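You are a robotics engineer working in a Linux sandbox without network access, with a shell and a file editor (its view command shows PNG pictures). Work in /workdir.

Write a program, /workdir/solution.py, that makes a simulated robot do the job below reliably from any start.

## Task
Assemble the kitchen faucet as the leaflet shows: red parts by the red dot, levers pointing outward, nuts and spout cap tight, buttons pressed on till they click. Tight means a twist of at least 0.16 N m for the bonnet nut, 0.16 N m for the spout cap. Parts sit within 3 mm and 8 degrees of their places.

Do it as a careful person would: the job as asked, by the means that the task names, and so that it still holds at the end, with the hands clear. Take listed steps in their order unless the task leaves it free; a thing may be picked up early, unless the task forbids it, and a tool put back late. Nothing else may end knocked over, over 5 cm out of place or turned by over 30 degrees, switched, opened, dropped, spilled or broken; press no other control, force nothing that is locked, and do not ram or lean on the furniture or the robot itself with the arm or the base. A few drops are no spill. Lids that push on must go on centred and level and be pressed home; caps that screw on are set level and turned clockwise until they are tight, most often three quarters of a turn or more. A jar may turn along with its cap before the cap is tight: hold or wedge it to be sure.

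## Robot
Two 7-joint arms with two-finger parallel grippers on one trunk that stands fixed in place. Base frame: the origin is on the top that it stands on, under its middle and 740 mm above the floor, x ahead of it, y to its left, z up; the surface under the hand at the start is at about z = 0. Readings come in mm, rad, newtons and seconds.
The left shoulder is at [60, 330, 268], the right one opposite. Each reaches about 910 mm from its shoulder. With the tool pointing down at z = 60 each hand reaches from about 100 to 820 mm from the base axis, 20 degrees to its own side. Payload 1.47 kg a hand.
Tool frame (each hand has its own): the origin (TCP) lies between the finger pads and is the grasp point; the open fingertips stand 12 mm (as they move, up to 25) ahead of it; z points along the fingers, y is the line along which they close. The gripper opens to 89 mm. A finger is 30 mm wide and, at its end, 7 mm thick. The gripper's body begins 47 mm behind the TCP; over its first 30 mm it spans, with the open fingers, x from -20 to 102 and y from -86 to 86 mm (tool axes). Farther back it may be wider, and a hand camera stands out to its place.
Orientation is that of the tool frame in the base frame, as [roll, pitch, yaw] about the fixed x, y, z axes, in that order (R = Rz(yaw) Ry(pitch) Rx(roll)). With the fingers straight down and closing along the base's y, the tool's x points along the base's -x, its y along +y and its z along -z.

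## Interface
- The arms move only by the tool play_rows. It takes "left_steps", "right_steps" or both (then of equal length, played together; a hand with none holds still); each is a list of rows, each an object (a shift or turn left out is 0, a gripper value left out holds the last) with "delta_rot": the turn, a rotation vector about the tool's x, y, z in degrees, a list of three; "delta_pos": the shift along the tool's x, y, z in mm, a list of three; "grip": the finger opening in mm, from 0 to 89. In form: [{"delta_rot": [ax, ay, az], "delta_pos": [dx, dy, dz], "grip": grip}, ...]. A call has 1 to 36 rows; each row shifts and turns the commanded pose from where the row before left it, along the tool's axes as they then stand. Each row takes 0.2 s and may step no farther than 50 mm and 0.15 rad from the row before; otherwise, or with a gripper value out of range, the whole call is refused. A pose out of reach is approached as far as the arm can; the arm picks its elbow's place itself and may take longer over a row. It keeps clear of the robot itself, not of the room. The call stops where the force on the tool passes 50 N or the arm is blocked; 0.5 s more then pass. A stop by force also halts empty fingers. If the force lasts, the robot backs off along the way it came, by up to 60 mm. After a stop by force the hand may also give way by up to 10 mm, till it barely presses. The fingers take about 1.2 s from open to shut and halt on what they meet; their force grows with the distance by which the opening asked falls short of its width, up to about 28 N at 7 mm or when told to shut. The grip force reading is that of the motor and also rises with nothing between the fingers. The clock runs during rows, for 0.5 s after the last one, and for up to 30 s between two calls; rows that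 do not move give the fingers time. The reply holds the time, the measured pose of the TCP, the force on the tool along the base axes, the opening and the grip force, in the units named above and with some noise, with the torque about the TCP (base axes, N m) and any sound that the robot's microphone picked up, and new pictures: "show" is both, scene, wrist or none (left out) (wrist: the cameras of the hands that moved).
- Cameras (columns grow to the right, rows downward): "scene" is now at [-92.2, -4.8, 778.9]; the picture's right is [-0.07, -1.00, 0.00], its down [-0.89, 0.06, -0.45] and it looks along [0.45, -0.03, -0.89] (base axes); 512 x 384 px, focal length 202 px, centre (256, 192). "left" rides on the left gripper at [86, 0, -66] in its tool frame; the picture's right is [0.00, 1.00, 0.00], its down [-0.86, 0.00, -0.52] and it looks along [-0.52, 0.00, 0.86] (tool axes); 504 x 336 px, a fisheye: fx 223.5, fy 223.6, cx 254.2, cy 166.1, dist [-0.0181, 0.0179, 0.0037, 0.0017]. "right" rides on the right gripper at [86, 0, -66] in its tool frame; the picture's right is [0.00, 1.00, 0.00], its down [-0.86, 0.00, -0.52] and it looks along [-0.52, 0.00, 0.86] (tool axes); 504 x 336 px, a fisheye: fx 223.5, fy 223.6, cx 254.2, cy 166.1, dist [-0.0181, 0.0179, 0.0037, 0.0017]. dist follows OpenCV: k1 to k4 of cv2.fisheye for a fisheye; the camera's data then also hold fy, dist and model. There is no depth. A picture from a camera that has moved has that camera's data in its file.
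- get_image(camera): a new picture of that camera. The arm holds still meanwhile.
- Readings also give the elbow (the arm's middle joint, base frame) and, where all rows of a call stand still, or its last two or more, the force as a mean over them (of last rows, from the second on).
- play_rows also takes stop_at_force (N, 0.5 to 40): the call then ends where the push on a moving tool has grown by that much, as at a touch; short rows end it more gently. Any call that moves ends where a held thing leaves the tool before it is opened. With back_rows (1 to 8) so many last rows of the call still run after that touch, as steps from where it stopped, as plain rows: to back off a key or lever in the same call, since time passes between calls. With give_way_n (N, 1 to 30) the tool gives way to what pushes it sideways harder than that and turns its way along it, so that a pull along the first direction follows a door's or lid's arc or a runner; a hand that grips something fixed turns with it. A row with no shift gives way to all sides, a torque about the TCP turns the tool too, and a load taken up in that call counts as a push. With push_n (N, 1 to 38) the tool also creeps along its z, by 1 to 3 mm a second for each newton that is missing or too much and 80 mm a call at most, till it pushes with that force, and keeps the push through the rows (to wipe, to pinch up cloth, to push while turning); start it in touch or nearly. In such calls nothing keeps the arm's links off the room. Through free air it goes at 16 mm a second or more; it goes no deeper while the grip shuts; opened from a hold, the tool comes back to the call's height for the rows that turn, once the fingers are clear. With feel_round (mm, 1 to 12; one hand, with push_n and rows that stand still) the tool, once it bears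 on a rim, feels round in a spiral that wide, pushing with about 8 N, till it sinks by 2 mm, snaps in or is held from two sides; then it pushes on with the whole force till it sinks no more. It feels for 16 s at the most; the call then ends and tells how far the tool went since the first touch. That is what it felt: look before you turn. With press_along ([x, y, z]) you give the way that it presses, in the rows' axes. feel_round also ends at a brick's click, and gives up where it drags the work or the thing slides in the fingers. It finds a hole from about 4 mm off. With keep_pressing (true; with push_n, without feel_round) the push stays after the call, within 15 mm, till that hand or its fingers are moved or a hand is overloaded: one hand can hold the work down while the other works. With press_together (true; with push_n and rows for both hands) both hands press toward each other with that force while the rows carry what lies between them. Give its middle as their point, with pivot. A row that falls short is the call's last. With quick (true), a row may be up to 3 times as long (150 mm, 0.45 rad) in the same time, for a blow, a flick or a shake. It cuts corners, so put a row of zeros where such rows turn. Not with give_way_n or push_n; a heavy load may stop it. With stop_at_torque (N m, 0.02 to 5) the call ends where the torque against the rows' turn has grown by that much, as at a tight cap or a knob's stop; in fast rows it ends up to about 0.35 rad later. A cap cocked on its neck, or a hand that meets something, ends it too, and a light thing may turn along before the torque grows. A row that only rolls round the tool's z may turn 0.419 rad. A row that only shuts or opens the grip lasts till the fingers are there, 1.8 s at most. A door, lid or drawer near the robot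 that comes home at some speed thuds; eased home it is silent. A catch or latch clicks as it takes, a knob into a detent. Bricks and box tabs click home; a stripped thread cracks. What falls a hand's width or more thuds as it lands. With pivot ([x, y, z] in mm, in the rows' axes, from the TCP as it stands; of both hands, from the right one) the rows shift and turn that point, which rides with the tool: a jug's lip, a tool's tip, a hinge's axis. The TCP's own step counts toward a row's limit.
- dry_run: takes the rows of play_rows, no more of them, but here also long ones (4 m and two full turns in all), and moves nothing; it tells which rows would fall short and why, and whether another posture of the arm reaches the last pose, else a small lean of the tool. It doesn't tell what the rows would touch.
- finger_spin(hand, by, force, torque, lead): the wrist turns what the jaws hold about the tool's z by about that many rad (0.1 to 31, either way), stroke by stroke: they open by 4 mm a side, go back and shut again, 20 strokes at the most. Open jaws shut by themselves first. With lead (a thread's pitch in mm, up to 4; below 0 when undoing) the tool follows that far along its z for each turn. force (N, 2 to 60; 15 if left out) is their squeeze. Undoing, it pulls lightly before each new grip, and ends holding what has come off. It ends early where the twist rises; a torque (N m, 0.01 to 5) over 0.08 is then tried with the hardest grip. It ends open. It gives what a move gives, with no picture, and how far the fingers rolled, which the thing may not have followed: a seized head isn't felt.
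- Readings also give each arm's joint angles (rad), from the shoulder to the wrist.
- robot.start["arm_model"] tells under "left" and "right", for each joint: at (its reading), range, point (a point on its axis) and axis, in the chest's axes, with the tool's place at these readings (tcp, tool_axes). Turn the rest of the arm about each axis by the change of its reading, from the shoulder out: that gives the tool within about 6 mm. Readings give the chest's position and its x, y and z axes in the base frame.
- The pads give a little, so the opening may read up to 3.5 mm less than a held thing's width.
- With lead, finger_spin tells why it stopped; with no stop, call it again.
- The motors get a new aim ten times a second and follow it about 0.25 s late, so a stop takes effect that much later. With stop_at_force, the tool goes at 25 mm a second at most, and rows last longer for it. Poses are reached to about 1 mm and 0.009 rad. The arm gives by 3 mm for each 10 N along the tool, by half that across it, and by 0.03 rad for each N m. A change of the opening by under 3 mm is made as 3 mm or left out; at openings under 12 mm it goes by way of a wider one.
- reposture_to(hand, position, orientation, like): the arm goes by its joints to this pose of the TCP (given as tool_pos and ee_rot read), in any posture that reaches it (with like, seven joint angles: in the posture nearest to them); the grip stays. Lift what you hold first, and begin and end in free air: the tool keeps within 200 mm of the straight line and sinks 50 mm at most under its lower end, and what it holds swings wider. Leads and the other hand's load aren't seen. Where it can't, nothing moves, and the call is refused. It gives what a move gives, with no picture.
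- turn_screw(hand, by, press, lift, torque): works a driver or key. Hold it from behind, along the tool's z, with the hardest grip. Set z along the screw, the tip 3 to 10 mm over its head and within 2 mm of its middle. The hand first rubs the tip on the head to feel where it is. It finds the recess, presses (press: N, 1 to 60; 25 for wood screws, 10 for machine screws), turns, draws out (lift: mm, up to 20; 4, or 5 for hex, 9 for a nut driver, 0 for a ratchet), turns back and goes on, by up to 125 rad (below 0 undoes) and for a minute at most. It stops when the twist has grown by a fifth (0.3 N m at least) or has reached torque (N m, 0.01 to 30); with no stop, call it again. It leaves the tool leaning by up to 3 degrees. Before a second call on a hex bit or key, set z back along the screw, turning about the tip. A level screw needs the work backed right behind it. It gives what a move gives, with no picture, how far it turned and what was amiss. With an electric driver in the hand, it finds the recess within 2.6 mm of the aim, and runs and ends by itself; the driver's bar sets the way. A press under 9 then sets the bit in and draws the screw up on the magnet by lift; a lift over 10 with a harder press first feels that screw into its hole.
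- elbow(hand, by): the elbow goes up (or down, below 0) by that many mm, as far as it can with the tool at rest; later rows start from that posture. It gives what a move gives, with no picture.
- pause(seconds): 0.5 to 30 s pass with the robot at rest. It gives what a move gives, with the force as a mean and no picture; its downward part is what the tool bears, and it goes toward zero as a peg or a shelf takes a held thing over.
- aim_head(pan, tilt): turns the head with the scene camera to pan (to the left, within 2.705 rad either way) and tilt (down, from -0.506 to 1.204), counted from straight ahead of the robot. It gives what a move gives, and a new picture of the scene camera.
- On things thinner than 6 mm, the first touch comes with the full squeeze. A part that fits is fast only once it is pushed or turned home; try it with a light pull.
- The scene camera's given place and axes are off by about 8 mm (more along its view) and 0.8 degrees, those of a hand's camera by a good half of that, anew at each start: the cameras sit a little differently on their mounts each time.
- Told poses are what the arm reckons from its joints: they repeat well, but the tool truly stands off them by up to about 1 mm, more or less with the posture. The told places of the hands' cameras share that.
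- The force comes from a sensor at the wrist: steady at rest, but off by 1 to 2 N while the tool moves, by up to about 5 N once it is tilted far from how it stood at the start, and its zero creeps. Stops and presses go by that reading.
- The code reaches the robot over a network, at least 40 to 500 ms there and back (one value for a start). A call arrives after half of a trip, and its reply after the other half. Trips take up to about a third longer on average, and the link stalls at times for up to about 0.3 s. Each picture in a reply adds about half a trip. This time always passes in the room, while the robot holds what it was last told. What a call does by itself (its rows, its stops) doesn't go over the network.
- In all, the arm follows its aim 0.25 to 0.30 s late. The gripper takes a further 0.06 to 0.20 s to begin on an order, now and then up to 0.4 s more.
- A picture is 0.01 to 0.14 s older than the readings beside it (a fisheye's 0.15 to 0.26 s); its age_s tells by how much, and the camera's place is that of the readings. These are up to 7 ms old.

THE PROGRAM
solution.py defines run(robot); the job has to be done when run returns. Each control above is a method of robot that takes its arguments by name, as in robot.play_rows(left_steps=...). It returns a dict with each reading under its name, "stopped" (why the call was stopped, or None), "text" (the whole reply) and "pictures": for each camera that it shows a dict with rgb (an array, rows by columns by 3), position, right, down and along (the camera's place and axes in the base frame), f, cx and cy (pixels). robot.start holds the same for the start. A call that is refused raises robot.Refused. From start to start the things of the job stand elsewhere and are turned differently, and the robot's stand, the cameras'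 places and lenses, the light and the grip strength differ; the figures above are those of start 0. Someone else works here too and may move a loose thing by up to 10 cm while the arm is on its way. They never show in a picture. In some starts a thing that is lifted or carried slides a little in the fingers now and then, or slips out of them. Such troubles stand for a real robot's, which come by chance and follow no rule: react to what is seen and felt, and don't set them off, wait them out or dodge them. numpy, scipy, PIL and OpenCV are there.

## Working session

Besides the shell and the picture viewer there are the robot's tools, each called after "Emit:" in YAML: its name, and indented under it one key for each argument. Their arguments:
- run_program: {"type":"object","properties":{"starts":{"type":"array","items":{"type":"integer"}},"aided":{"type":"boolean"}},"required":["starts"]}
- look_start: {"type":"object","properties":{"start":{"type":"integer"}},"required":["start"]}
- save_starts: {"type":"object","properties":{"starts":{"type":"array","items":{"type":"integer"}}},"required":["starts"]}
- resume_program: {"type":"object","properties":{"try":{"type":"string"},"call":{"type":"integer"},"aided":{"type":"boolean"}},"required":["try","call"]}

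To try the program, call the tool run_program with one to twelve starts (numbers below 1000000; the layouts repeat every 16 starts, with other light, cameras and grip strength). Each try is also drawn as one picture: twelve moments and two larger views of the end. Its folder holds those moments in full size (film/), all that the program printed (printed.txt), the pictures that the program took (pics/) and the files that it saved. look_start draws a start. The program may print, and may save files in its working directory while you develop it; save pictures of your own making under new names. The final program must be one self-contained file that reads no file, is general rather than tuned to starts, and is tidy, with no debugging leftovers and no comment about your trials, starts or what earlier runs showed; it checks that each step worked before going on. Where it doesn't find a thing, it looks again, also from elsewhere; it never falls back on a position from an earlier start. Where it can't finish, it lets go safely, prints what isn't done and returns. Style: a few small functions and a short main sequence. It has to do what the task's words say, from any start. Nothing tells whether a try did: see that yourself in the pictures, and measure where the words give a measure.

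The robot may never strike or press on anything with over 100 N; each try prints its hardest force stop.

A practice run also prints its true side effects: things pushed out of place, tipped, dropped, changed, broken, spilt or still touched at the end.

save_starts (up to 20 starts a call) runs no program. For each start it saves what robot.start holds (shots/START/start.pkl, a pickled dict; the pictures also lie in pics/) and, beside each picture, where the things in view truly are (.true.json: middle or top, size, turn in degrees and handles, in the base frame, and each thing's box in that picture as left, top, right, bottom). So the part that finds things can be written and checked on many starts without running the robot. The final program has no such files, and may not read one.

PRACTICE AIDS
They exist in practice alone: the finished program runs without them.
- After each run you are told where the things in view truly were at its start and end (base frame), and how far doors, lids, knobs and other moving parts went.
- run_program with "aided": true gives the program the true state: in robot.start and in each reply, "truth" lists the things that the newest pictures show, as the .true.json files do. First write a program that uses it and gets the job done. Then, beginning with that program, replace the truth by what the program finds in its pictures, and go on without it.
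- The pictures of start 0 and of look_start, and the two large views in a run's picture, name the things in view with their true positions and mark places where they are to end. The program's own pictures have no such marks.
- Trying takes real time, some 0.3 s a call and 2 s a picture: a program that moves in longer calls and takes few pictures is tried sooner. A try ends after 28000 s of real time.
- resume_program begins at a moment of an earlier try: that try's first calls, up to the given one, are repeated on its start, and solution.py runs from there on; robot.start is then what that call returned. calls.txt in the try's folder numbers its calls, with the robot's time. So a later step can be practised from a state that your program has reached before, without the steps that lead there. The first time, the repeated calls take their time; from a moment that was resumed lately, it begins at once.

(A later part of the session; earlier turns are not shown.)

```bash
cd /workdir/dev; cat p1_*.py p2_*.py p3_*.py
```

```text
"""Assembles the kitchen faucet: finds the parts with the hand cameras and fits them in the leaflet's order."""
from collections import namedtuple
from copy import copy
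from functools import lru_cache
from heapq import heappop, heappush
from itertools import islice, product

import cv2
import numpy as np
from scipy.optimize import least_squares
from scipy.spatial import cKDTree
from scipy.spatial.transform import Rotation

# ---------------------------------------------------------------- poses (4 x 4, mm and degrees)


def shift(x=0.0, y=0.0, z=0.0):
    T = np.eye(4)
    T[:3, 3] = x, y, z
    return T


def twist(v):
    """Poses from [shift, rotation vector] in the last axis of v."""
    v = np.asarray(v, float)
    T = np.zeros(v.shape[:-1] + (4, 4))
    T[..., :3, :3] = Rotation.from_rotvec(v[..., 3:], degrees=True).as_matrix()
    T[..., :3, 3], T[..., 3, 3] = v[..., :3], 1
    return T


def turn(x=0.0, y=0.0, z=0.0):
    return twist([0, 0, 0, x, y, z])


def untwist(T):
    return np.r_[T[:3, 3], Rotation.from_matrix(T[:3, :3]).as_rotvec(degrees=True)]


def apply(T, points):
    return points @ np.swapaxes(T[..., :3, :3], -1, -2) + T[..., None, :3, 3]


def place_of(T, point):
    return T[:3, :3] @ point + T[:3, 3]


def unit(v):
    return v / (np.linalg.norm(v, axis=-1, keepdims=True) + 1e-9)


def heading(v):
    return np.degrees(np.arctan2(v[1], v[0]))


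def lean_of(axis):
    """The angle between an axis and the vertical."""
    return np.degrees(np.arccos(np.clip(axis[2], -1, 1)))


inv, norm = np.linalg.inv, np.linalg.norm
RANDOM = np.random.default_rng(0)

# ---------------------------------------------------------------- shapes


def polygon(count):
    a = (np.arange(count) + 0.5) * 2 * np.pi / count
    return np.c_[np.cos(a), np.sin(a)]


ROUND, SQUARE, HEXAGON = polygon(24), polygon(4) * 2 ** 0.5, polygon(6) / 0.75 ** 0.5


def loft(colour, profile, section=ROUND, slot=0.0, at=np.eye(4)):
    """A surface through rings of (radius, height) with that cross section, drawn apart along y by slot."""
    rings = [np.c_[r * section + [0, slot] * np.sign(section), np.full(len(section), z)] for r, z in profile]
    return colour, apply(at, np.array(rings))


def rod(colour, radius, z0, z1, **form):
    return loft(colour, [(0, z0), (radius, z0), (radius, z1), (0, z1)], **form)


def box(colour, x0, x1, y0, y1, z0, z1, at=np.eye(4)):
    middle = at @ shift((x0 + x1) / 2, (y0 + y1) / 2)
    return rod(colour, (x1 - x0) / 2, z0, z1, section=SQUARE * [1, (y1 - y0) / (x1 - x0)], at=middle)


def edge_samples(rings, spacing):
    """Points along a loft's edges, each with its direction and the normals of both faces."""
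    ahead = np.roll(rings, -1, 1)
    normal = unit(np.cross(ahead[:-1] - rings[1:], ahead[1:] - rings[:-1]))
    padded = np.concatenate([normal[:1], normal, normal[-1:]])
    hoops = np.stack([rings, ahead, padded[:-1], padded[1:]], 2)
    ribs = np.stack([rings[:-1], rings[1:], normal, np.roll(normal, 1, 1)], 2)
    for a, b, left, right in np.concatenate([hoops, ribs]).reshape(-1, 4, 3):
        count = int(np.ceil(norm(b - a) / spacing - 0.05)) if left @ right < 0.9999 else 0
        for f in (np.arange(count) + 0.5) / max(count, 1):
            yield a + f * (b - a), unit(b - a), left, right


class Shape:
    """A thing's surface: as coloured triangles, as the edges that a camera may see, and as points to keep off."""

    def __init__(self, *lofts, spacing=2.0):
        faces, colours = [], []
        for colour, rings in lofts:
            ahead = np.roll(rings, -1, 1)
            for corners in (rings[:-1], ahead[:-1], ahead[1:]), (rings[:-1], ahead[1:], rings[1:]):
                faces += list(np.stack(corners, 2).reshape(-1, 3, 3))
            colours += [colour] * (len(faces) - len(colours))
        faces = np.array(faces)
        area = norm(np.cross(faces[:, 1] - faces[:, 0], faces[:, 2] - faces[:, 0]), axis=1) / 2
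        self.faces, self.colours, self.area = faces[area > 0.01], np.array(colours)[area > 0.01], area[area > 0.01]
        self.edges = np.array([e for _, rings in lofts for e in edge_samples(rings, spacing)])
        picked = np.searchsorted(np.cumsum(area), np.arange(1, area.sum(), 4 * spacing ** 2))
        inside = np.einsum('ij,ijk->ik', RANDOM.dirichlet([1, 1, 1], len(picked)), faces[picked])
        self.points = np.concatenate([self.edges[:, 0], inside])
        self.middle = (self.points.min(0) + self.points.max(0)) / 2

    def joined(self, other, T):
        """This shape with the other one added at T."""
        whole, edges = copy(self), other.edges @ T[:3, :3].T
        edges[:, 0] += T[:3, 3]
        for name, more in dict(faces=apply(T, other.faces), points=apply(T, other.points), edges=edges,
                               colours=other.colours, area=other.area).items():
            setattr(whole, name, np.concatenate([getattr(self, name), more]))
        return whole

    def outline(self, eye, others=()):
        """The silhouette and crease points seen from eye, with their directions."""
        point, _, left, right = self.edges.transpose(1, 0, 2)
        a, b = ((eye - point) * left).sum(1) > 0, ((eye - point) * right).sum(1) > 0
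        edges = self.edges[(a != b) | (a & ((left * right).sum(1) < 0.6))]
        lifted = edges[:, 0] + 0.15 * unit(edges[:, 2] + edges[:, 3])
        return edges[~hidden(eye, lifted, np.concatenate([self.faces, *others]))][:, :2]


def hidden(eye, points, faces):
    """Which points lie behind one of the triangles."""
    a, b, c = (faces - eye).transpose(1, 0, 2)
    sides = np.array([np.cross(b, c), np.cross(c, a), np.cross(a, b)])
    volume, rays = (a * sides[0]).sum(1), np.float32(points - eye)
    sides = np.float32(sides[:, volume < -1e-6] / volume[volume < -1e-6, None]).transpose(0, 2, 1)
    shares = (some @ sides for some in np.array_split(rays, len(rays) // 100 + 1))
    return np.concatenate([((u >= 0) & (v >= 0) & (w >= 0) & (u + v + w > 1.001)).any(1) for u, v, w in shares])


# ---------------------------------------------------------------- pictures

MOUNT = shift(86.4, 0, -66.4) @ turn(y=-31.13) @ turn(z=90)


def fingertip(gap):
    """How far the fingertips stand ahead of the tool's origin."""
    return np.sqrt(55 ** 2 - ((gap - 18) / 2) ** 2) - 29.7


def finger_faces(gap):
    """Triangles that enclose what the hand camera sees of its own gripper, in the tool frame."""
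    y, tip = gap / 2, fingertip(gap)
    side = [box('', -16, 16, y - 0.7, y + 9, tip - 45, tip + 1), box('', -17, 17, y, y + 30, tip - 70, tip - 36)]
    side = Shape(*side, spacing=100).faces
    return np.concatenate([side, apply(turn(z=180), side)])


def slope_of(rgb):
    """The change of each colour along the columns and rows, as a share of the brightness around."""
    level = 32 * (cv2.GaussianBlur(rgb.mean(2), (0, 0), 4)[..., None] + 40)
    return np.dstack([cv2.Scharr(rgb, -1, 1, 0), cv2.Scharr(rgb, -1, 0, 1)]) / level


def grain_of(slope):
    """The edges' normals as vectors at twice their angle: near 1 long on an edge, near 0 elsewhere."""
    gx, gy = slope[..., :3], slope[..., 3:]
    grain = np.dstack([(gx * gx - gy * gy).mean(2), 2 * (gx * gy).mean(2)])
    return grain / (norm(grain, axis=2, keepdims=True) + 0.025 ** 2)


class View:
    """A picture from a hand camera; mount is that camera's own correction, shared by its views."""

    def __init__(self, picture, mount, gap):
        self.picture, self.mount, self.told = picture, mount, np.eye(4)
        self.told[:3] = np.transpose([picture[k] for k in ('right', 'down', 'along', 'position')])
        self.tool = self.told @ inv(MOUNT)
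        self.fingers = apply(self.tool, finger_faces(gap))
        self.grey = np.median(picture['rgb'][20:230, 100:400], (0, 1)) + 5

    @property
    def rgb(self):
        return cv2.GaussianBlur(np.float32(self.picture['rgb']), (0, 0), 0.7)

    @property
    @lru_cache(6)
    def slope(self):
        return slope_of(self.rgb)

    @property
    @lru_cache(10)
    def grain(self):
        return grain_of(self.slope)

    @property
    def camera(self):
        return self.told @ self.mount

    def pixels(self, points):
        """Where points given in the camera's frame show in the picture."""
        p = self.picture
        r = norm(points[..., :2], axis=-1) + 1e-9
        a = np.arctan2(r, points[..., 2])
        a = a * np.polyval([*p['dist'][::-1], 1], a * a)
        return points[..., :2] * (a / r)[..., None] * [p['f'], p['fy']] + [p['cx'], p['cy']]

    def project(self, T, points):
        return self.pixels(apply(inv(self.camera) @ T, points))

    def covers(self, uv):
        u, v = uv[..., 0] - self.picture['cx'], uv[..., 1] - self.picture['cy']
        return (np.hypot(u, v) < 243) & (v > -162) & (v < 128)

    def mask(self, others=()):
        """The pixels that the fingers or the other triangles take up."""
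        mask = np.zeros(self.picture['rgb'].shape[:2], np.uint8)
        faces = apply(inv(self.camera), np.concatenate([self.fingers, *others]))
        faces = faces[(faces[..., 2] > 0).any(1)]
        rims = faces[:, :, None] + (np.roll(faces, -1, 1) - faces)[:, :, None] * np.arange(6)[:, None] / 6
        for rim in np.int32(np.round(self.pixels(rims.reshape(-1, 18, 3)))):
            cv2.fillPoly(mask, [rim], 255)
        return cv2.dilate(mask, np.ones((5, 5)))

    def outline(self, shape, T, others=()):
        """The edge points of shape at T that this picture should show, with their directions."""
        back = inv(T)
        edges = shape.outline((back @ self.camera)[:3, 3], [apply(back, f) for f in (self.fingers, *others)])
        return edges[self.covers(self.project(T, edges[:, 0]))]

    def trace(self, T, edges):
        """The pixels of edge points, and the unit normals of the edges there."""
        uv = self.project(T, edges[:, 0])
        along = unit(self.project(T, edges[:, 0] + edges[:, 1]) - uv)
        return uv, along[..., ::-1] * [1, -1]


def sample(image, uv):
    flat = np.float32(uv).reshape(-1, uv.shape[-2] if uv.ndim > 2 else 1, 2)
    if not flat.size:
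        return np.zeros(uv.shape[:-1] + image.shape[2:])
    return cv2.remap(image, flat, None, cv2.INTER_LINEAR).reshape(uv.shape[:-1] + image.shape[2:])


def agreement(view, T, edges):
    """For each edge point and pose: 1 where the picture has an edge running the same way, -1 across."""
    uv, n = view.trace(T, edges)
    grain = sample(view.grain, uv)
    return grain[..., 0] * (n[..., 0] ** 2 - n[..., 1] ** 2) + grain[..., 1] * 2 * n[..., 0] * n[..., 1]


def nearest_edges(view, T, edges, reach):
    """For each edge point: the pixel of the picture's edge close by, its normal, and a weight."""
    uv, n = view.trace(T, edges)
    steps = np.arange(-reach - 1, reach + 1.1, 0.5)
    slope = sample(view.slope, uv[:, None] + steps[:, None] * n[:, None])
    across = norm(slope[..., :3] * n[:, None, :1] + slope[..., 3:] * n[:, None, 1:], axis=-1)
    purity = (across / (norm(slope, axis=-1) + 1e-9))[:, 1:-1] ** 4
    before, here, after = across[:, :-2], across[:, 1:-1], across[:, 2:]
    merit = (here >= before) * (here > after) * purity * here / (here + 0.06)
    best = np.arange(len(uv)), (merit * np.exp(-(steps[1:-1] / reach) ** 2)).argmax(1)
    peak = steps[1:-1][best[1]] + np.clip((after - before) / (4 * abs(2 * here - before - after) + 1e-9), -0.25, 0.25)[best]
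    return uv + peak[:, None] * n, n, merit[best]


def adjust(shape, views, pose_in, count, reaches=(4, 3, 2, 1.5), others=()):
    """Finds the count numbers x (each about 1 in size) with which shape at pose_in(x, view) fits the pictures."""
    x = np.zeros(count)
    for reach in reaches:
        edges = [view.outline(shape, pose_in(x, view), others) for view in views]
        found = [nearest_edges(view, pose_in(x, view), e, reach) for view, e in zip(views, edges)]

        def misfit(x):
            miss = [(((view.project(pose_in(x, view), e[:, 0]) - uv) * n).sum(1), weight)
                    for view, e, (uv, n, weight) in zip(views, edges, found)]
            return np.concatenate([x] + [m * np.sqrt(w / (1 + abs(m) * 4 / reach) ** 1.5) for m, w in miss])

        x = least_squares(misfit, x, xtol=1e-3, ftol=1e-4, max_nfev=12).x
    return x


def refine(shape, T, views, spread, frame=None, **options):
    """The pose near T that fits best; spread says how far it may shift along and turn about the frame's axes."""
    frame = shift(*place_of(T, shape.middle)) if frame is None else frame
    free = np.diag(spread)[np.flatnonzero(spread)]

    def pose_in(x, view=None):
        return frame @ twist(x @ free) @ inv(frame) @ T

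    return pose_in(adjust(shape, views, pose_in, len(free), **options))


def seek(shape, T, views, spread, frame=None, others=()):
    """Like refine, but first tries many poses up to twice the spread away."""
    frame = shift(*place_of(T, shape.middle)) if frame is None else frame
    steps = RANDOM.uniform(-2, 2, (3000, 6)) * (np.array(spread) > 0)
    poses = frame @ twist(steps * spread) @ inv(frame) @ T
    marks = np.concatenate([agreement(view, poses, view.outline(shape, T, others)) for view in views], 1)
    best = poses[np.argmax(marks.sum(1) / (marks.shape[1] + 1) - 0.005 * (steps ** 2).sum(1))]
    return refine(shape, best, views, np.minimum(spread, 2), frame, others=others, reaches=(3, 2, 1.5))
# ---------------------------------------------------------------- the things of the job

SOCKET_Y, DOT = 102.0, (-16, 61.2, 62.3)
KEY = np.array([(1, 0.87), (0.63, 1.24)] * 4)[[0, 1, 1, 0] * 2] * np.sign(polygon(8))


def patch(colour, radius, z, **form):
    """A flat mark, or the mouth of a hole, on a level face."""
    return loft(colour, [(radius, z), (radius, z + 0.02), (0, z + 0.02)], **form)


def pillar(colour, radius, z0, z1, **form):
    """A rod that grows out of another face."""
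    return loft(colour, [(radius + 0.3, z0), (radius, z0), (radius, z1), (0, z1)], **form)


def sleeve(colour, inner, outer, z0, z1):
    return loft(colour, [(inner, z0 + 1), (inner, z0), (outer, z0), (outer, z1), (inner, z1), (inner, z0 + 1)])


def cartridge(colour):
    return Shape(loft(colour, [(0, 0), (6.2, 0), (7.5, 2.5), (7.5, 21)], section=KEY),
                 rod('brass', 12.1, 21, 23.7), pillar(colour, 6.9, 23.7, 36),
                 rod('brass', 3.9, 36, 51, section=SQUARE), rod('brass', 2.6, 51, 60))


def button(colour):
    return Shape(loft(colour, [(0, 0), (10.5, 0), (10.5, 11.1), (6, 12.5), (0, 13)]), patch('', 3.8, 0, at=turn(x=180)))


def valve_seat(side):
    at = shift(0, side * SOCKET_Y)
    return (pillar('brass', 13.4, 62.3, 83.6, at=at), patch('', 7.85, 83.6, section=KEY, at=at),
            patch('', 4.6, 0, at=shift(*np.multiply(DOT, [1, side, 1]))))


FAUCET = Shape(box('', -55, 55, -160, 160, 30, 46.4), *(box('', -55, 55, y, y + 24, 0, 30) for y in (-160, 136)),
               loft('', [(28, 47.5), (27.7, 47.5), (27.7, 61.3), (26.7, 62.3), (0, 62.3)], slot=102.4),
               loft('brass', [(13.65, 62.3), (13.35, 62.3), (13.35, 125.8), (7.7, 125.8), (7.7, 70), (0, 70)]),
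               *valve_seat(1), *valve_seat(-1), spacing=3)
RACK = Shape(box('brass', -22, 22, -85, 85, 0, 15.8), patch('', 6.4, 15.8),
             *(patch('', 10.5, 15.8, at=shift(0, y)) for y in (-58, 58)), spacing=4)
STAND = Shape(box('brass', -35, 35, -35, 35, 0, 10.5), box('brass', -35, 15, -165, -35, 0, 10.5),
              pillar('brass', 11.3, 10.5, 47.3), box('brass', -35, -9, -161, -136, 10.5, 60), spacing=4)
LEAFLET = Shape(box('white', 0, 0.5, -210, 210, 0, 297, at=shift(z=3.5) @ turn(y=30)), spacing=6)
TRUNK = Shape(rod('', 50, 0, 12), rod('', 38, 12, 80), box('', -100, 72, -27, 27, 80, 108),
              box('', -32, 14, -17, 17, 0, 450, at=shift(z=108) @ turn(y=-4)),
              *(loft('', [(66, 0), (66, 12), (46, 12), (46, 190), (62, 230), (62, 330), (0, 330)], at=shift(60, y))
                for y in (-330, 330)), spacing=7)


def resting(shape, R, floor=0.0):
    """The pose in which shape, turned by R, lies on the floor around the origin."""
    points = apply(R, shape.points)
    return shift(*-(points.min(0) + points.max(0))[:2] / 2, floor - points[:, 2].min()) @ R


class Handle:
    """A stretch of a part for the fingers: that wide, and between the heights in band along the z of at.

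    They close along its y, turned by one of the yaws.
    """

    def __init__(self, width, band, yaws=range(0, 360, 15), at=np.eye(4)):
        self.width, self.band, self.yaws, self.at = width, band, yaws, at


class Kind:
    """A kind of part.

    handles: it is fitted by the first one; the others serve to pick it up when it has fallen over.
    heights: of its foot on the faucet: seated, where the fit gets close, and clear of all that it slides over.
    least: the merit and the tint from which on it counts as seen.
    period: it looks the same after that turn about its axis (0: it is round).
    pitches: how far it may be nose down when upright; on a bare table it rests at the last one.
    """

    def __init__(self, name, shape, handles, heights, least, period=0, pitches=(0,)):
        self.name, self.shape, self.handles, self.least, self.period = name, shape, handles, least, period
        self.width, self.rest = handles[0].width, resting(shape, turn(y=pitches[-1]))
        self.seated, self.gate, self.clear = heights
        self.upright = [turn(y=pitch) for pitch in pitches]
        rolls = (45, 76, 90, 104, 180, -45, -76, -90, -104)[:9 if period == 360 else 5]
        self.fallen = [turn(x=roll) @ turn(y=pitches[-1] * (roll == 180)) for roll in rolls]

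    def rests(self, tilts, floors):
        """For each tilt and floor: the part lying there, turned in all ways that look different."""
        step = np.clip(250 / norm(self.shape.points - self.shape.middle, axis=1).max(), 4, 12)
        return [[turn(z=yaw) @ resting(self.shape, R, floor)
                 for yaw in np.arange(0, (self.period or 1) if abs(R[2, 2]) > 0.999 else 360, step)]
                for R in tilts for floor in floors]


CARTRIDGES = {colour: Kind(colour + ' cartridge', cartridge(colour),
                           [Handle(7.8, (37.5, 51), range(0, 360, 90)), Handle(24.2, (20.5, 24.5))],
                           (62.8, 83.6, 102), (0.27, 0.12), period=180) for colour in ('red', 'blue')}
BUTTONS = {colour: Kind(colour + ' button', button(colour), [Handle(21, (2, 11.3))], (119.5, 123, 141), (0.6, 0.6))
           for colour in ('red', 'blue')}
NUT = Kind('nut', Shape(rod('brass', 17.05, 0, 15.1, section=HEXAGON), patch('', 8.1, 15.1), patch('', 13.5, 0, at=turn(x=180))),
           [Handle(34.1, (2.5, 15.1), range(30, 360, 60)), Handle(37, (0, 15.1), range(0, 360, 60))],
           (79.5, 88, 136), (0.52, 0.55), period=60)
BELL = Kind('bell', Shape(loft('steel', [(23, 30), (24.5, 0), (25.7, 0), (24.6, 20), (23.7, 33), (18, 38), (15, 39.9),
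                                         (7.5, 39.9), (7.5, 36), (0, 36)])),
            [Handle(49.4, (15, 33)), Handle(50.5, (0, 18))], (62.3, 88, 136), (0.48, 0.75))
DIVERTER = Kind('diverter', Shape(loft('white', [(0, 0), (4.6, 0), (6.05, 2.5), (6.05, 18), (9.5, 18), (9.5, 27), (0, 27)])),
                [Handle(19, (19.3, 27))], (108.3, 125.8, 143), (0.62, 0.5))
RING = Kind('ring', Shape(sleeve('white', 14.85, 21.7, 0, 9.1)), [Handle(43.4, (2, 9.1))], (62.3, 125.8, 150), (0.68, 0.55))
TUBE = shift(z=8.5) @ turn(y=64.8)
SPOUT = Kind('spout', Shape(sleeve('steel', 13.85, 20.2, 0, 41.2), loft('steel', [(8.9, 19), (8.9, 155)], at=TUBE),
                            rod('steel', 11.85, 51.3, 84.2, at=shift(150)), rod('', 8.9, 48.9, 51.3, at=shift(150)), spacing=3),
             [Handle(40.4, (33.3, 41.2), (90, 270)), *(Handle(17.8, (s - 14, s + 14), at=TUBE) for s in (70, 95))],
             (71.5, 125.8, 150), (0.5, 0.5), period=360, pitches=(0, 8, 15, 24, 20))
CAP = Kind('cap', Shape(loft('steel', [(15.6, 12), (15.6, 0), (20, 0), (20, 25.7), (19.1, 29.4), (12, 31), (0, 32)])),
           [Handle(40, (8, 29))], (116, 125.8, 150), (0.55, 0.75))
LEVER = Kind('lever', Shape(rod('steel', 12.9, 0, 15.3), box('steel', 11, 64.6, -6, 6, 0.2, 9.9),
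                            patch('', 4, 15.3, section=SQUARE), patch('', 5.1, 0, section=SQUARE, at=turn(x=180))),
             [Handle(26, (2, 15.3)), Handle(10, (18, 46), (90, 270), shift(z=5) @ turn(y=90))],
             (102.2, 123, 141), (0.53, 0.7), period=360)

# The leaflet's steps: a kind of part, and its place (1: by the red dot, -1: by the blue dot, 0: the middle post).
STEPS = [(CARTRIDGES['red'], 1), (CARTRIDGES['blue'], -1), (NUT, 1), (NUT, -1), (BELL, 1), (BELL, -1), (DIVERTER, 0),
         (RING, 0), (SPOUT, 0), (CAP, 0), (LEVER, 1), (LEVER, -1), (BUTTONS['red'], 1), (BUTTONS['blue'], -1)]
```

```bash
cd /workdir/dev; cat p4_*.py p5_*.py
```

```text
# ---------------------------------------------------------------- finding things


class Overhead:
    """The edges of many pictures, laid onto level planes over a patch of the table."""
    CELL, RISE, LEVELS, RAYS = 2.0, 4.0, 40, 200

    def __init__(self, views, low, high, blind=()):
        self.low, size = np.array(low), np.int32((np.subtract(high, low)) / self.CELL)
        total = np.zeros((self.LEVELS, size[1], size[0], 3), np.float32)
        rays = np.dstack([*np.meshgrid(*[np.arange(-300, 301) / self.RAYS] * 2), -np.ones((601, 601))])
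        for view in views:
            eye = view.camera[:3, 3]
            uv = view.project(shift(*eye), rays)
            weight = view.covers(uv) * (sample(view.mask(blind), uv) == 0) / norm(rays, axis=2) ** 3
            layer = np.float32(np.dstack([grain_of(slope_of(sample(view.rgb, uv))), np.ones((601, 601))]) * weight[..., None])
            for level, plane in enumerate(total):
                zoom = self.RAYS / max(eye[2] - level * self.RISE, 30)
                warp = np.c_[np.eye(2) * zoom * self.CELL, (self.low - eye[:2]) * zoom + 300]
                plane += cv2.warpAffine(layer, warp, size, flags=cv2.INTER_LINEAR | cv2.WARP_INVERSE_MAP)
        self.grain = np.array([np.int8(125 * np.array([a, b]) / (weight + 0.15)) for a, b, weight in map(cv2.split, total)])

    def match(self, edges, rest):
        """How well the edges of a thing, turned as in rest, fit at each cell."""
        point, along = apply(rest, edges[:, 0]), edges[:, 1] @ rest[:3, :3].T
        score = np.zeros(self.grain.shape[2:], np.float32)
        rows, columns = score.shape
        cells = np.int32(np.round(point / [self.CELL, self.CELL, self.RISE]))
        for (i, j, level), angle in zip(cells, 2 * np.arctan2(along[:, 1], along[:, 0])):
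            a, b = self.grain[max(level, 0), :, max(j, 0):rows + j, max(i, 0):columns + i]
            part = cv2.addWeighted(a, np.cos(angle), b, np.sin(angle), 0, dtype=cv2.CV_32F)
            score[max(-j, 0):rows - j, max(-i, 0):columns - i] -= part
        return score / (125 * len(edges) + 1)

    def peaks(self, shape, rests, count=40):
        """The best places for shape as (score, pose); the rests are one pose, turned about the vertical."""
        edges = shape.outline(inv(rests[0])[:3] @ [20, 30, 3000, 1])
        level, height = abs(edges[:, 1] @ rests[0][2, :3]) < 0.9, apply(rests[0], edges[:, 0])[:, 2]
        edges = edges[level & (height < self.RISE * (self.LEVELS - 1))]
        best, which = np.zeros(self.grain.shape[2:], np.float32), np.zeros(self.grain.shape[2:], int)
        for index, rest in enumerate(rests):
            score = self.match(edges[::len(edges) // 120 + 1], rest)
            which[score > best] = index
            best = np.maximum(best, score)
        cells = np.argwhere((best == cv2.dilate(best, np.ones((13, 13)))) & (best > 0.05))
        cells = sorted(map(tuple, cells), key=lambda cell: -best[cell])[:count]
        return [(best[c], shift(*self.low + np.multiply(c[::-1], self.CELL)) @ rests[which[c]]) for c in cells]


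def nearest_views(views, point, count):
    """The closest views in which the fingers leave the point free."""
    free = [v for v in views if v.covers(v.project(shift(*point), np.zeros((1, 3))))[0]
            and not hidden(v.camera[:3, 3], point[None], v.fingers)[0]]
    return sorted(free, key=lambda v: norm(v.camera[:3, 3] - point))[:count]


def merit(shape, T, views, others=()):
    """How well the outline of shape at T shows in the views: 1 at best, about 0 by chance."""
    marks = np.concatenate([[]] + [agreement(v, T, v.outline(shape, T, others)).ravel() for v in views])
    return marks.sum() / (len(marks) + 10)


def hues(rgb):
    """Which of the colours, given relative to the table's grey, count as each named colour."""
    warm, yellow = -np.diff(np.log(rgb + 0.15)).T
    plain = (abs(warm) < 0.22) & (abs(yellow) < 0.28)
    return {'red': warm > 0.42, 'blue': yellow < -0.15, 'steel': plain, 'white': plain & (rgb.min(1) > 1.25),
            'brass': (yellow > 0.22) & (warm < 0.7) | (rgb.min(1) > 2.2)}


def tint(shape, T, views, others=()):
    """The share of the shape's faces that show in their own colour, for the colour that shows least."""
    middle = shape.faces.mean(1)
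    normal = unit(np.cross(shape.faces[:, 1] - shape.faces[:, 0], shape.faces[:, 2] - shape.faces[:, 0]))
    seen, right = np.zeros((2, len(middle)))
    for view in views:
        eye = (inv(T) @ view.camera)[:3, 3]
        uv, size = view.project(T, middle), shape.area * (normal * unit(eye - middle)).sum(1)
        cover = np.concatenate([shape.faces] + [apply(inv(T), f) for f in (view.fingers, *others)])
        size *= (size > 0) * view.covers(uv) * ~hidden(eye, middle + 0.2 * normal, cover)
        seen += size
        for colour, shows in hues(sample(view.rgb, uv) / view.grey).items():
            right += size * shows * (shape.colours == colour)
    return min(right[shape.colours == c].sum() / (seen[shape.colours == c].sum() + 1)
               for c in set(shape.colours) - {''})


def calibrate(views, faucet):
    """Corrects the views' camera mounts by the faucet's looks; returns the faucet's pose."""
    views = [view for view in views if len(view.outline(FAUCET, faucet)) > 150]
    mounts = list({id(view.mount): view.mount for view in views}.values())

    def correction(x, mount):
        index = 3 + 6 * [m is mount for m in mounts].index(True)
        return twist(x[index:index + 6] * [3, 3, 3, 0.5, 0.5, 0.5])

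    def placed(x):
        return faucet @ shift(*3 * x[:2]) @ turn(z=x[2])

    def pose_in(x, view):
        return view.camera @ inv(view.camera @ correction(x, view.mount)) @ placed(x)

    x = adjust(FAUCET, views, pose_in, 3 + 6 * len(mounts), reaches=(5, 4, 3, 2, 1.5))
    for mount in mounts:
        mount[:] = mount @ correction(x, mount)
    return placed(x)
# ---------------------------------------------------------------- the arms

DOWN = turn(y=180)


class Trouble(Exception):
    """A step did not go as it should."""


class Hopeless(Trouble):
    """A trouble that trying again will not mend."""


def line(a, b, step=40.0):
    """Poses on the straight way from a to b."""
    move = untwist(inv(a) @ b)
    count = int(max(norm(move[:3]) / step, norm(move[3:]) / min(step / 2, 8))) + 1
    return [a @ twist(move * (i + 1) / count) for i in range(count)]


class Arm:
    """One arm with its hand and camera; load is the part in its fingers, and held that part's pose in the tool frame."""

    def __init__(self, robot, side):
        self.robot, self.side, self.outward = robot, side, 1 if side == 'left' else -1
        self.base = shift(60, 330 * self.outward)
        self.mount, self.bias = np.eye(4), np.zeros(3)
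        self.load, self.held, self.held_gap, self.shut, self.snapped = None, None, 0.0, False, False
        self.read(robot.start)

    def read(self, reply):
        """Takes in a reply. The camera's data tell the pose more exactly than the tool's reading does."""
        self.reply, self.gap = reply, reply[self.side + '_finger_gap']
        place = np.array(reply[self.side + '_tool_pos'])
        if self.side in reply['pictures']:
            self.view = View(reply['pictures'][self.side], self.mount, self.gap)
            self.bias = self.view.tool[:3, 3] - place
        self.pose = shift(*place + self.bias)
        self.pose[:3, :3] = Rotation.from_euler('xyz', reply[self.side + '_ee_rot']).as_matrix()

    def call(self, name, **options):
        """Calls the robot; tells whether nothing stopped the arm."""
        self.read(getattr(self.robot, name)(**options))
        self.snapped |= 'heard: snap' in self.reply['text']
        if self.load:
            self.load.pose = self.pose @ self.held
            if self.gap < max(self.held_gap / 2, self.held_gap - 7):
                part, self.load = self.load, None
                raise Trouble(f'the {part.kind.name} has slipped out')
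        return not self.reply['stopped']

    def rows(self, poses, **more):
        moves = [untwist(inv(a) @ b).tolist() for a, b in zip([self.pose] + poses, poses)]
        return [dict(delta_pos=move[:3], delta_rot=move[3:], **more) for move in moves]

    def play(self, poses, grip=None, **options):
        """Goes through the poses; tells whether nothing stopped the arm."""
        rows = self.rows(poses) if grip is None else self.rows(poses, grip=float(grip))
        self.shut = self.shut if grip is None else grip == 0
        return all(self.call('play_rows', **{self.side + '_steps': rows[i:i + 36]}, **options)
                   for i in range(0, len(rows), 36))

    def reaches(self, poses):
        rows = self.rows(poses[::-(len(poses) // 36 + 1)][::-1])
        return 'every row is in reach' in self.robot.dry_run(**{self.side + '_steps': rows})['text']

    def move(self, goal, step=40.0, **options):
        return self.play(line(self.pose, goal, step), **options)

    def grip(self, opening):
        self.play([self.pose], grip=min(opening, 89))

    def release(self):
        self.load = None
        if self.shut:
            self.grip(self.gap + 14.5)

    def look(self):
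        self.play([self.pose], show='wrist')
        return self.view

    def miss(self, goal):
        return norm(goal[:3, 3] - self.pose[:3, 3])

    def boxes(self, opening):
        """Boxes in the tool frame that enclose the hand and its load."""
        if not self.load:
            return hand_boxes(opening)
        points = apply(self.held, self.load.shape.points)
        return np.concatenate([hand_boxes(opening), [(points.min(0), points.max(0))]])

    def polar(self, T):
        """A tool pose about the shoulder: bearing, radius, height, lean (two numbers) and the wrist's roll."""
        place = T[:3, 3] - self.base[:3, 3]
        R = turn(z=-heading(place)) @ T
        lean = unit(np.cross([0, 0, -1], R[:3, 2])) * lean_of(-R[:3, 2])
        roll = heading((turn(*-lean) @ R @ DOWN)[:, 0]) % 360
        return np.array([heading(place), norm(place[:2]), place[2], lean[0], lean[1], roll])

    def unpolar(self, bearing, radius, height, lean_x, lean_y, roll):
        return self.base @ turn(z=bearing) @ shift(radius, 0, height) @ turn(lean_x, lean_y) @ turn(z=roll) @ DOWN

    def arc(self, a, b, step=40.0):
        """Poses from a, near the present pose, to b: round the shoulder, and within the wrist's range."""
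        a, b = self.polar(a), self.polar(b)
        a[5] += 360 * round((180 + self.outward * np.degrees(self.reply[self.side + '_joint angles'][6]) - a[5]) / 360)
        d = b - a
        length = norm([np.radians(d[0]) * max(a[1], b[1]), d[1], d[2]])
        angle = abs(d[0] + d[5]) + norm(d[3:5]) + np.radians(max(norm(a[3:5]), norm(b[3:5]))) * abs(d[0])
        count = int(max(length / step, angle / min(step / 2, 8))) + 1
        return [self.unpolar(*a + d * (i + 1) / count) for i in range(count)]

    def strain(self, T):
        """How awkward a tool pose is for this arm: 0 at best, infinite if it is surely out of reach."""
        _, _, _, lean_x, lean_y, roll = self.polar(T)
        wrist = place_of(T, [0, 0, -230]) - self.base[:3, 3]
        radius, lean = norm(wrist[:2]), np.hypot(lean_x, lean_y)
        apart = norm(wrist[:2] + [0, 2 * self.base[1, 3]])
        if abs(roll - 180) > 145 or not 215 < radius < 690 or lean > 62 or abs(heading(wrist)) > 115 or apart < 215:
            return np.inf
        return (max(0, 260 - radius) / 8 + max(0, radius - 520) / 30 + ((roll - 180) / 90) ** 2 + lean / 10
                + max(0, -self.outward * heading(wrist) - 60) / 10 + max(0, 320 - apart) / 10)


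# ---------------------------------------------------------------- room for the hand


def hand_boxes(gap):
    """Boxes (lowest corner, highest corner) that enclose the hand, in the tool frame."""
    y, tip = gap / 2, fingertip(gap)
    finger = [((-15.5, y, tip - 8), (15.5, y + 7.5, tip)), ((-17, y, tip - 45), (17, y + 13, tip - 8)),
              ((-18, y, -36), (18, y + 30, -19)), ((-20, y, -85), (20, 56 + 0.36 * gap, -32))]
    body = [((-22, -52, -75), (22, 52, -47)), ((-37, -52, -165), (37, 52, -70)), ((-48, -48, -300), (48, 48, -160)),
            ((72, -15, -102), (111, 15, -64)), ((30, -10, -130), (90, 10, -85)), ((-57, -16, -124), (-30, 16, -78))]
    return np.array(finger + [((a[0], -b[1], a[2]), (b[0], -a[1], b[2])) for a, b in finger] + body)


def hover(tool, gap):
    """The pose behind a grasp from which the hand looks at a part and goes in."""
    return tool @ shift(z=-max(45, 70 - place_of(tool, [0, 0, fingertip(gap)])[2]))


def lowest(T, boxes):
    """The height of the lowest corner of the boxes, with the tool at T."""
    return (boxes * T[2, :3]).min(1).sum(1).min() + T[2, 3]


def clearance(T, boxes, points):
    """The distance from the boxes, with the tool at T, to the nearest point; 30 at most."""
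    local = apply(inv(T), points)
    local = local[((local > boxes[:, 0].min(0) - 30) & (local < boxes[:, 1].max(0) + 30)).all(1), None]
    return norm(np.maximum(np.maximum(boxes[:, 0] - local, local - boxes[:, 1]), 0), axis=2).min(initial=30)


def route(arm, goal, boxes, points):
    """The lowest way up, across and down to the goal that keeps off the points; None if there is none."""
    ends = [clearance(T, boxes, points) for T in (arm.pose, goal)]
    refusals = 0
    for height in np.arange(max(arm.pose[2, 3], goal[2, 3]), 480, 25):
        a, b = (shift(z=height - T[2, 3]) @ T for T in (arm.pose, goal))
        legs = zip((line(arm.pose, a, 15), arm.arc(a, b, 15), line(b, goal, 15)),
                   (min(ends[0], 10) - 2, 15, min(ends[1], 10) - 2), (-9, 65, -9))
        if all(lowest(T, boxes) > floor and clearance(T, boxes, points) >= room for leg, room, floor in legs for T in leg):
            way = line(arm.pose, a) + [a] + arm.arc(a, b) + [b] + line(b, goal)
            if arm.reaches(way):
                return way
            refusals += 1
            if refusals == 3:
                break
    return None
```

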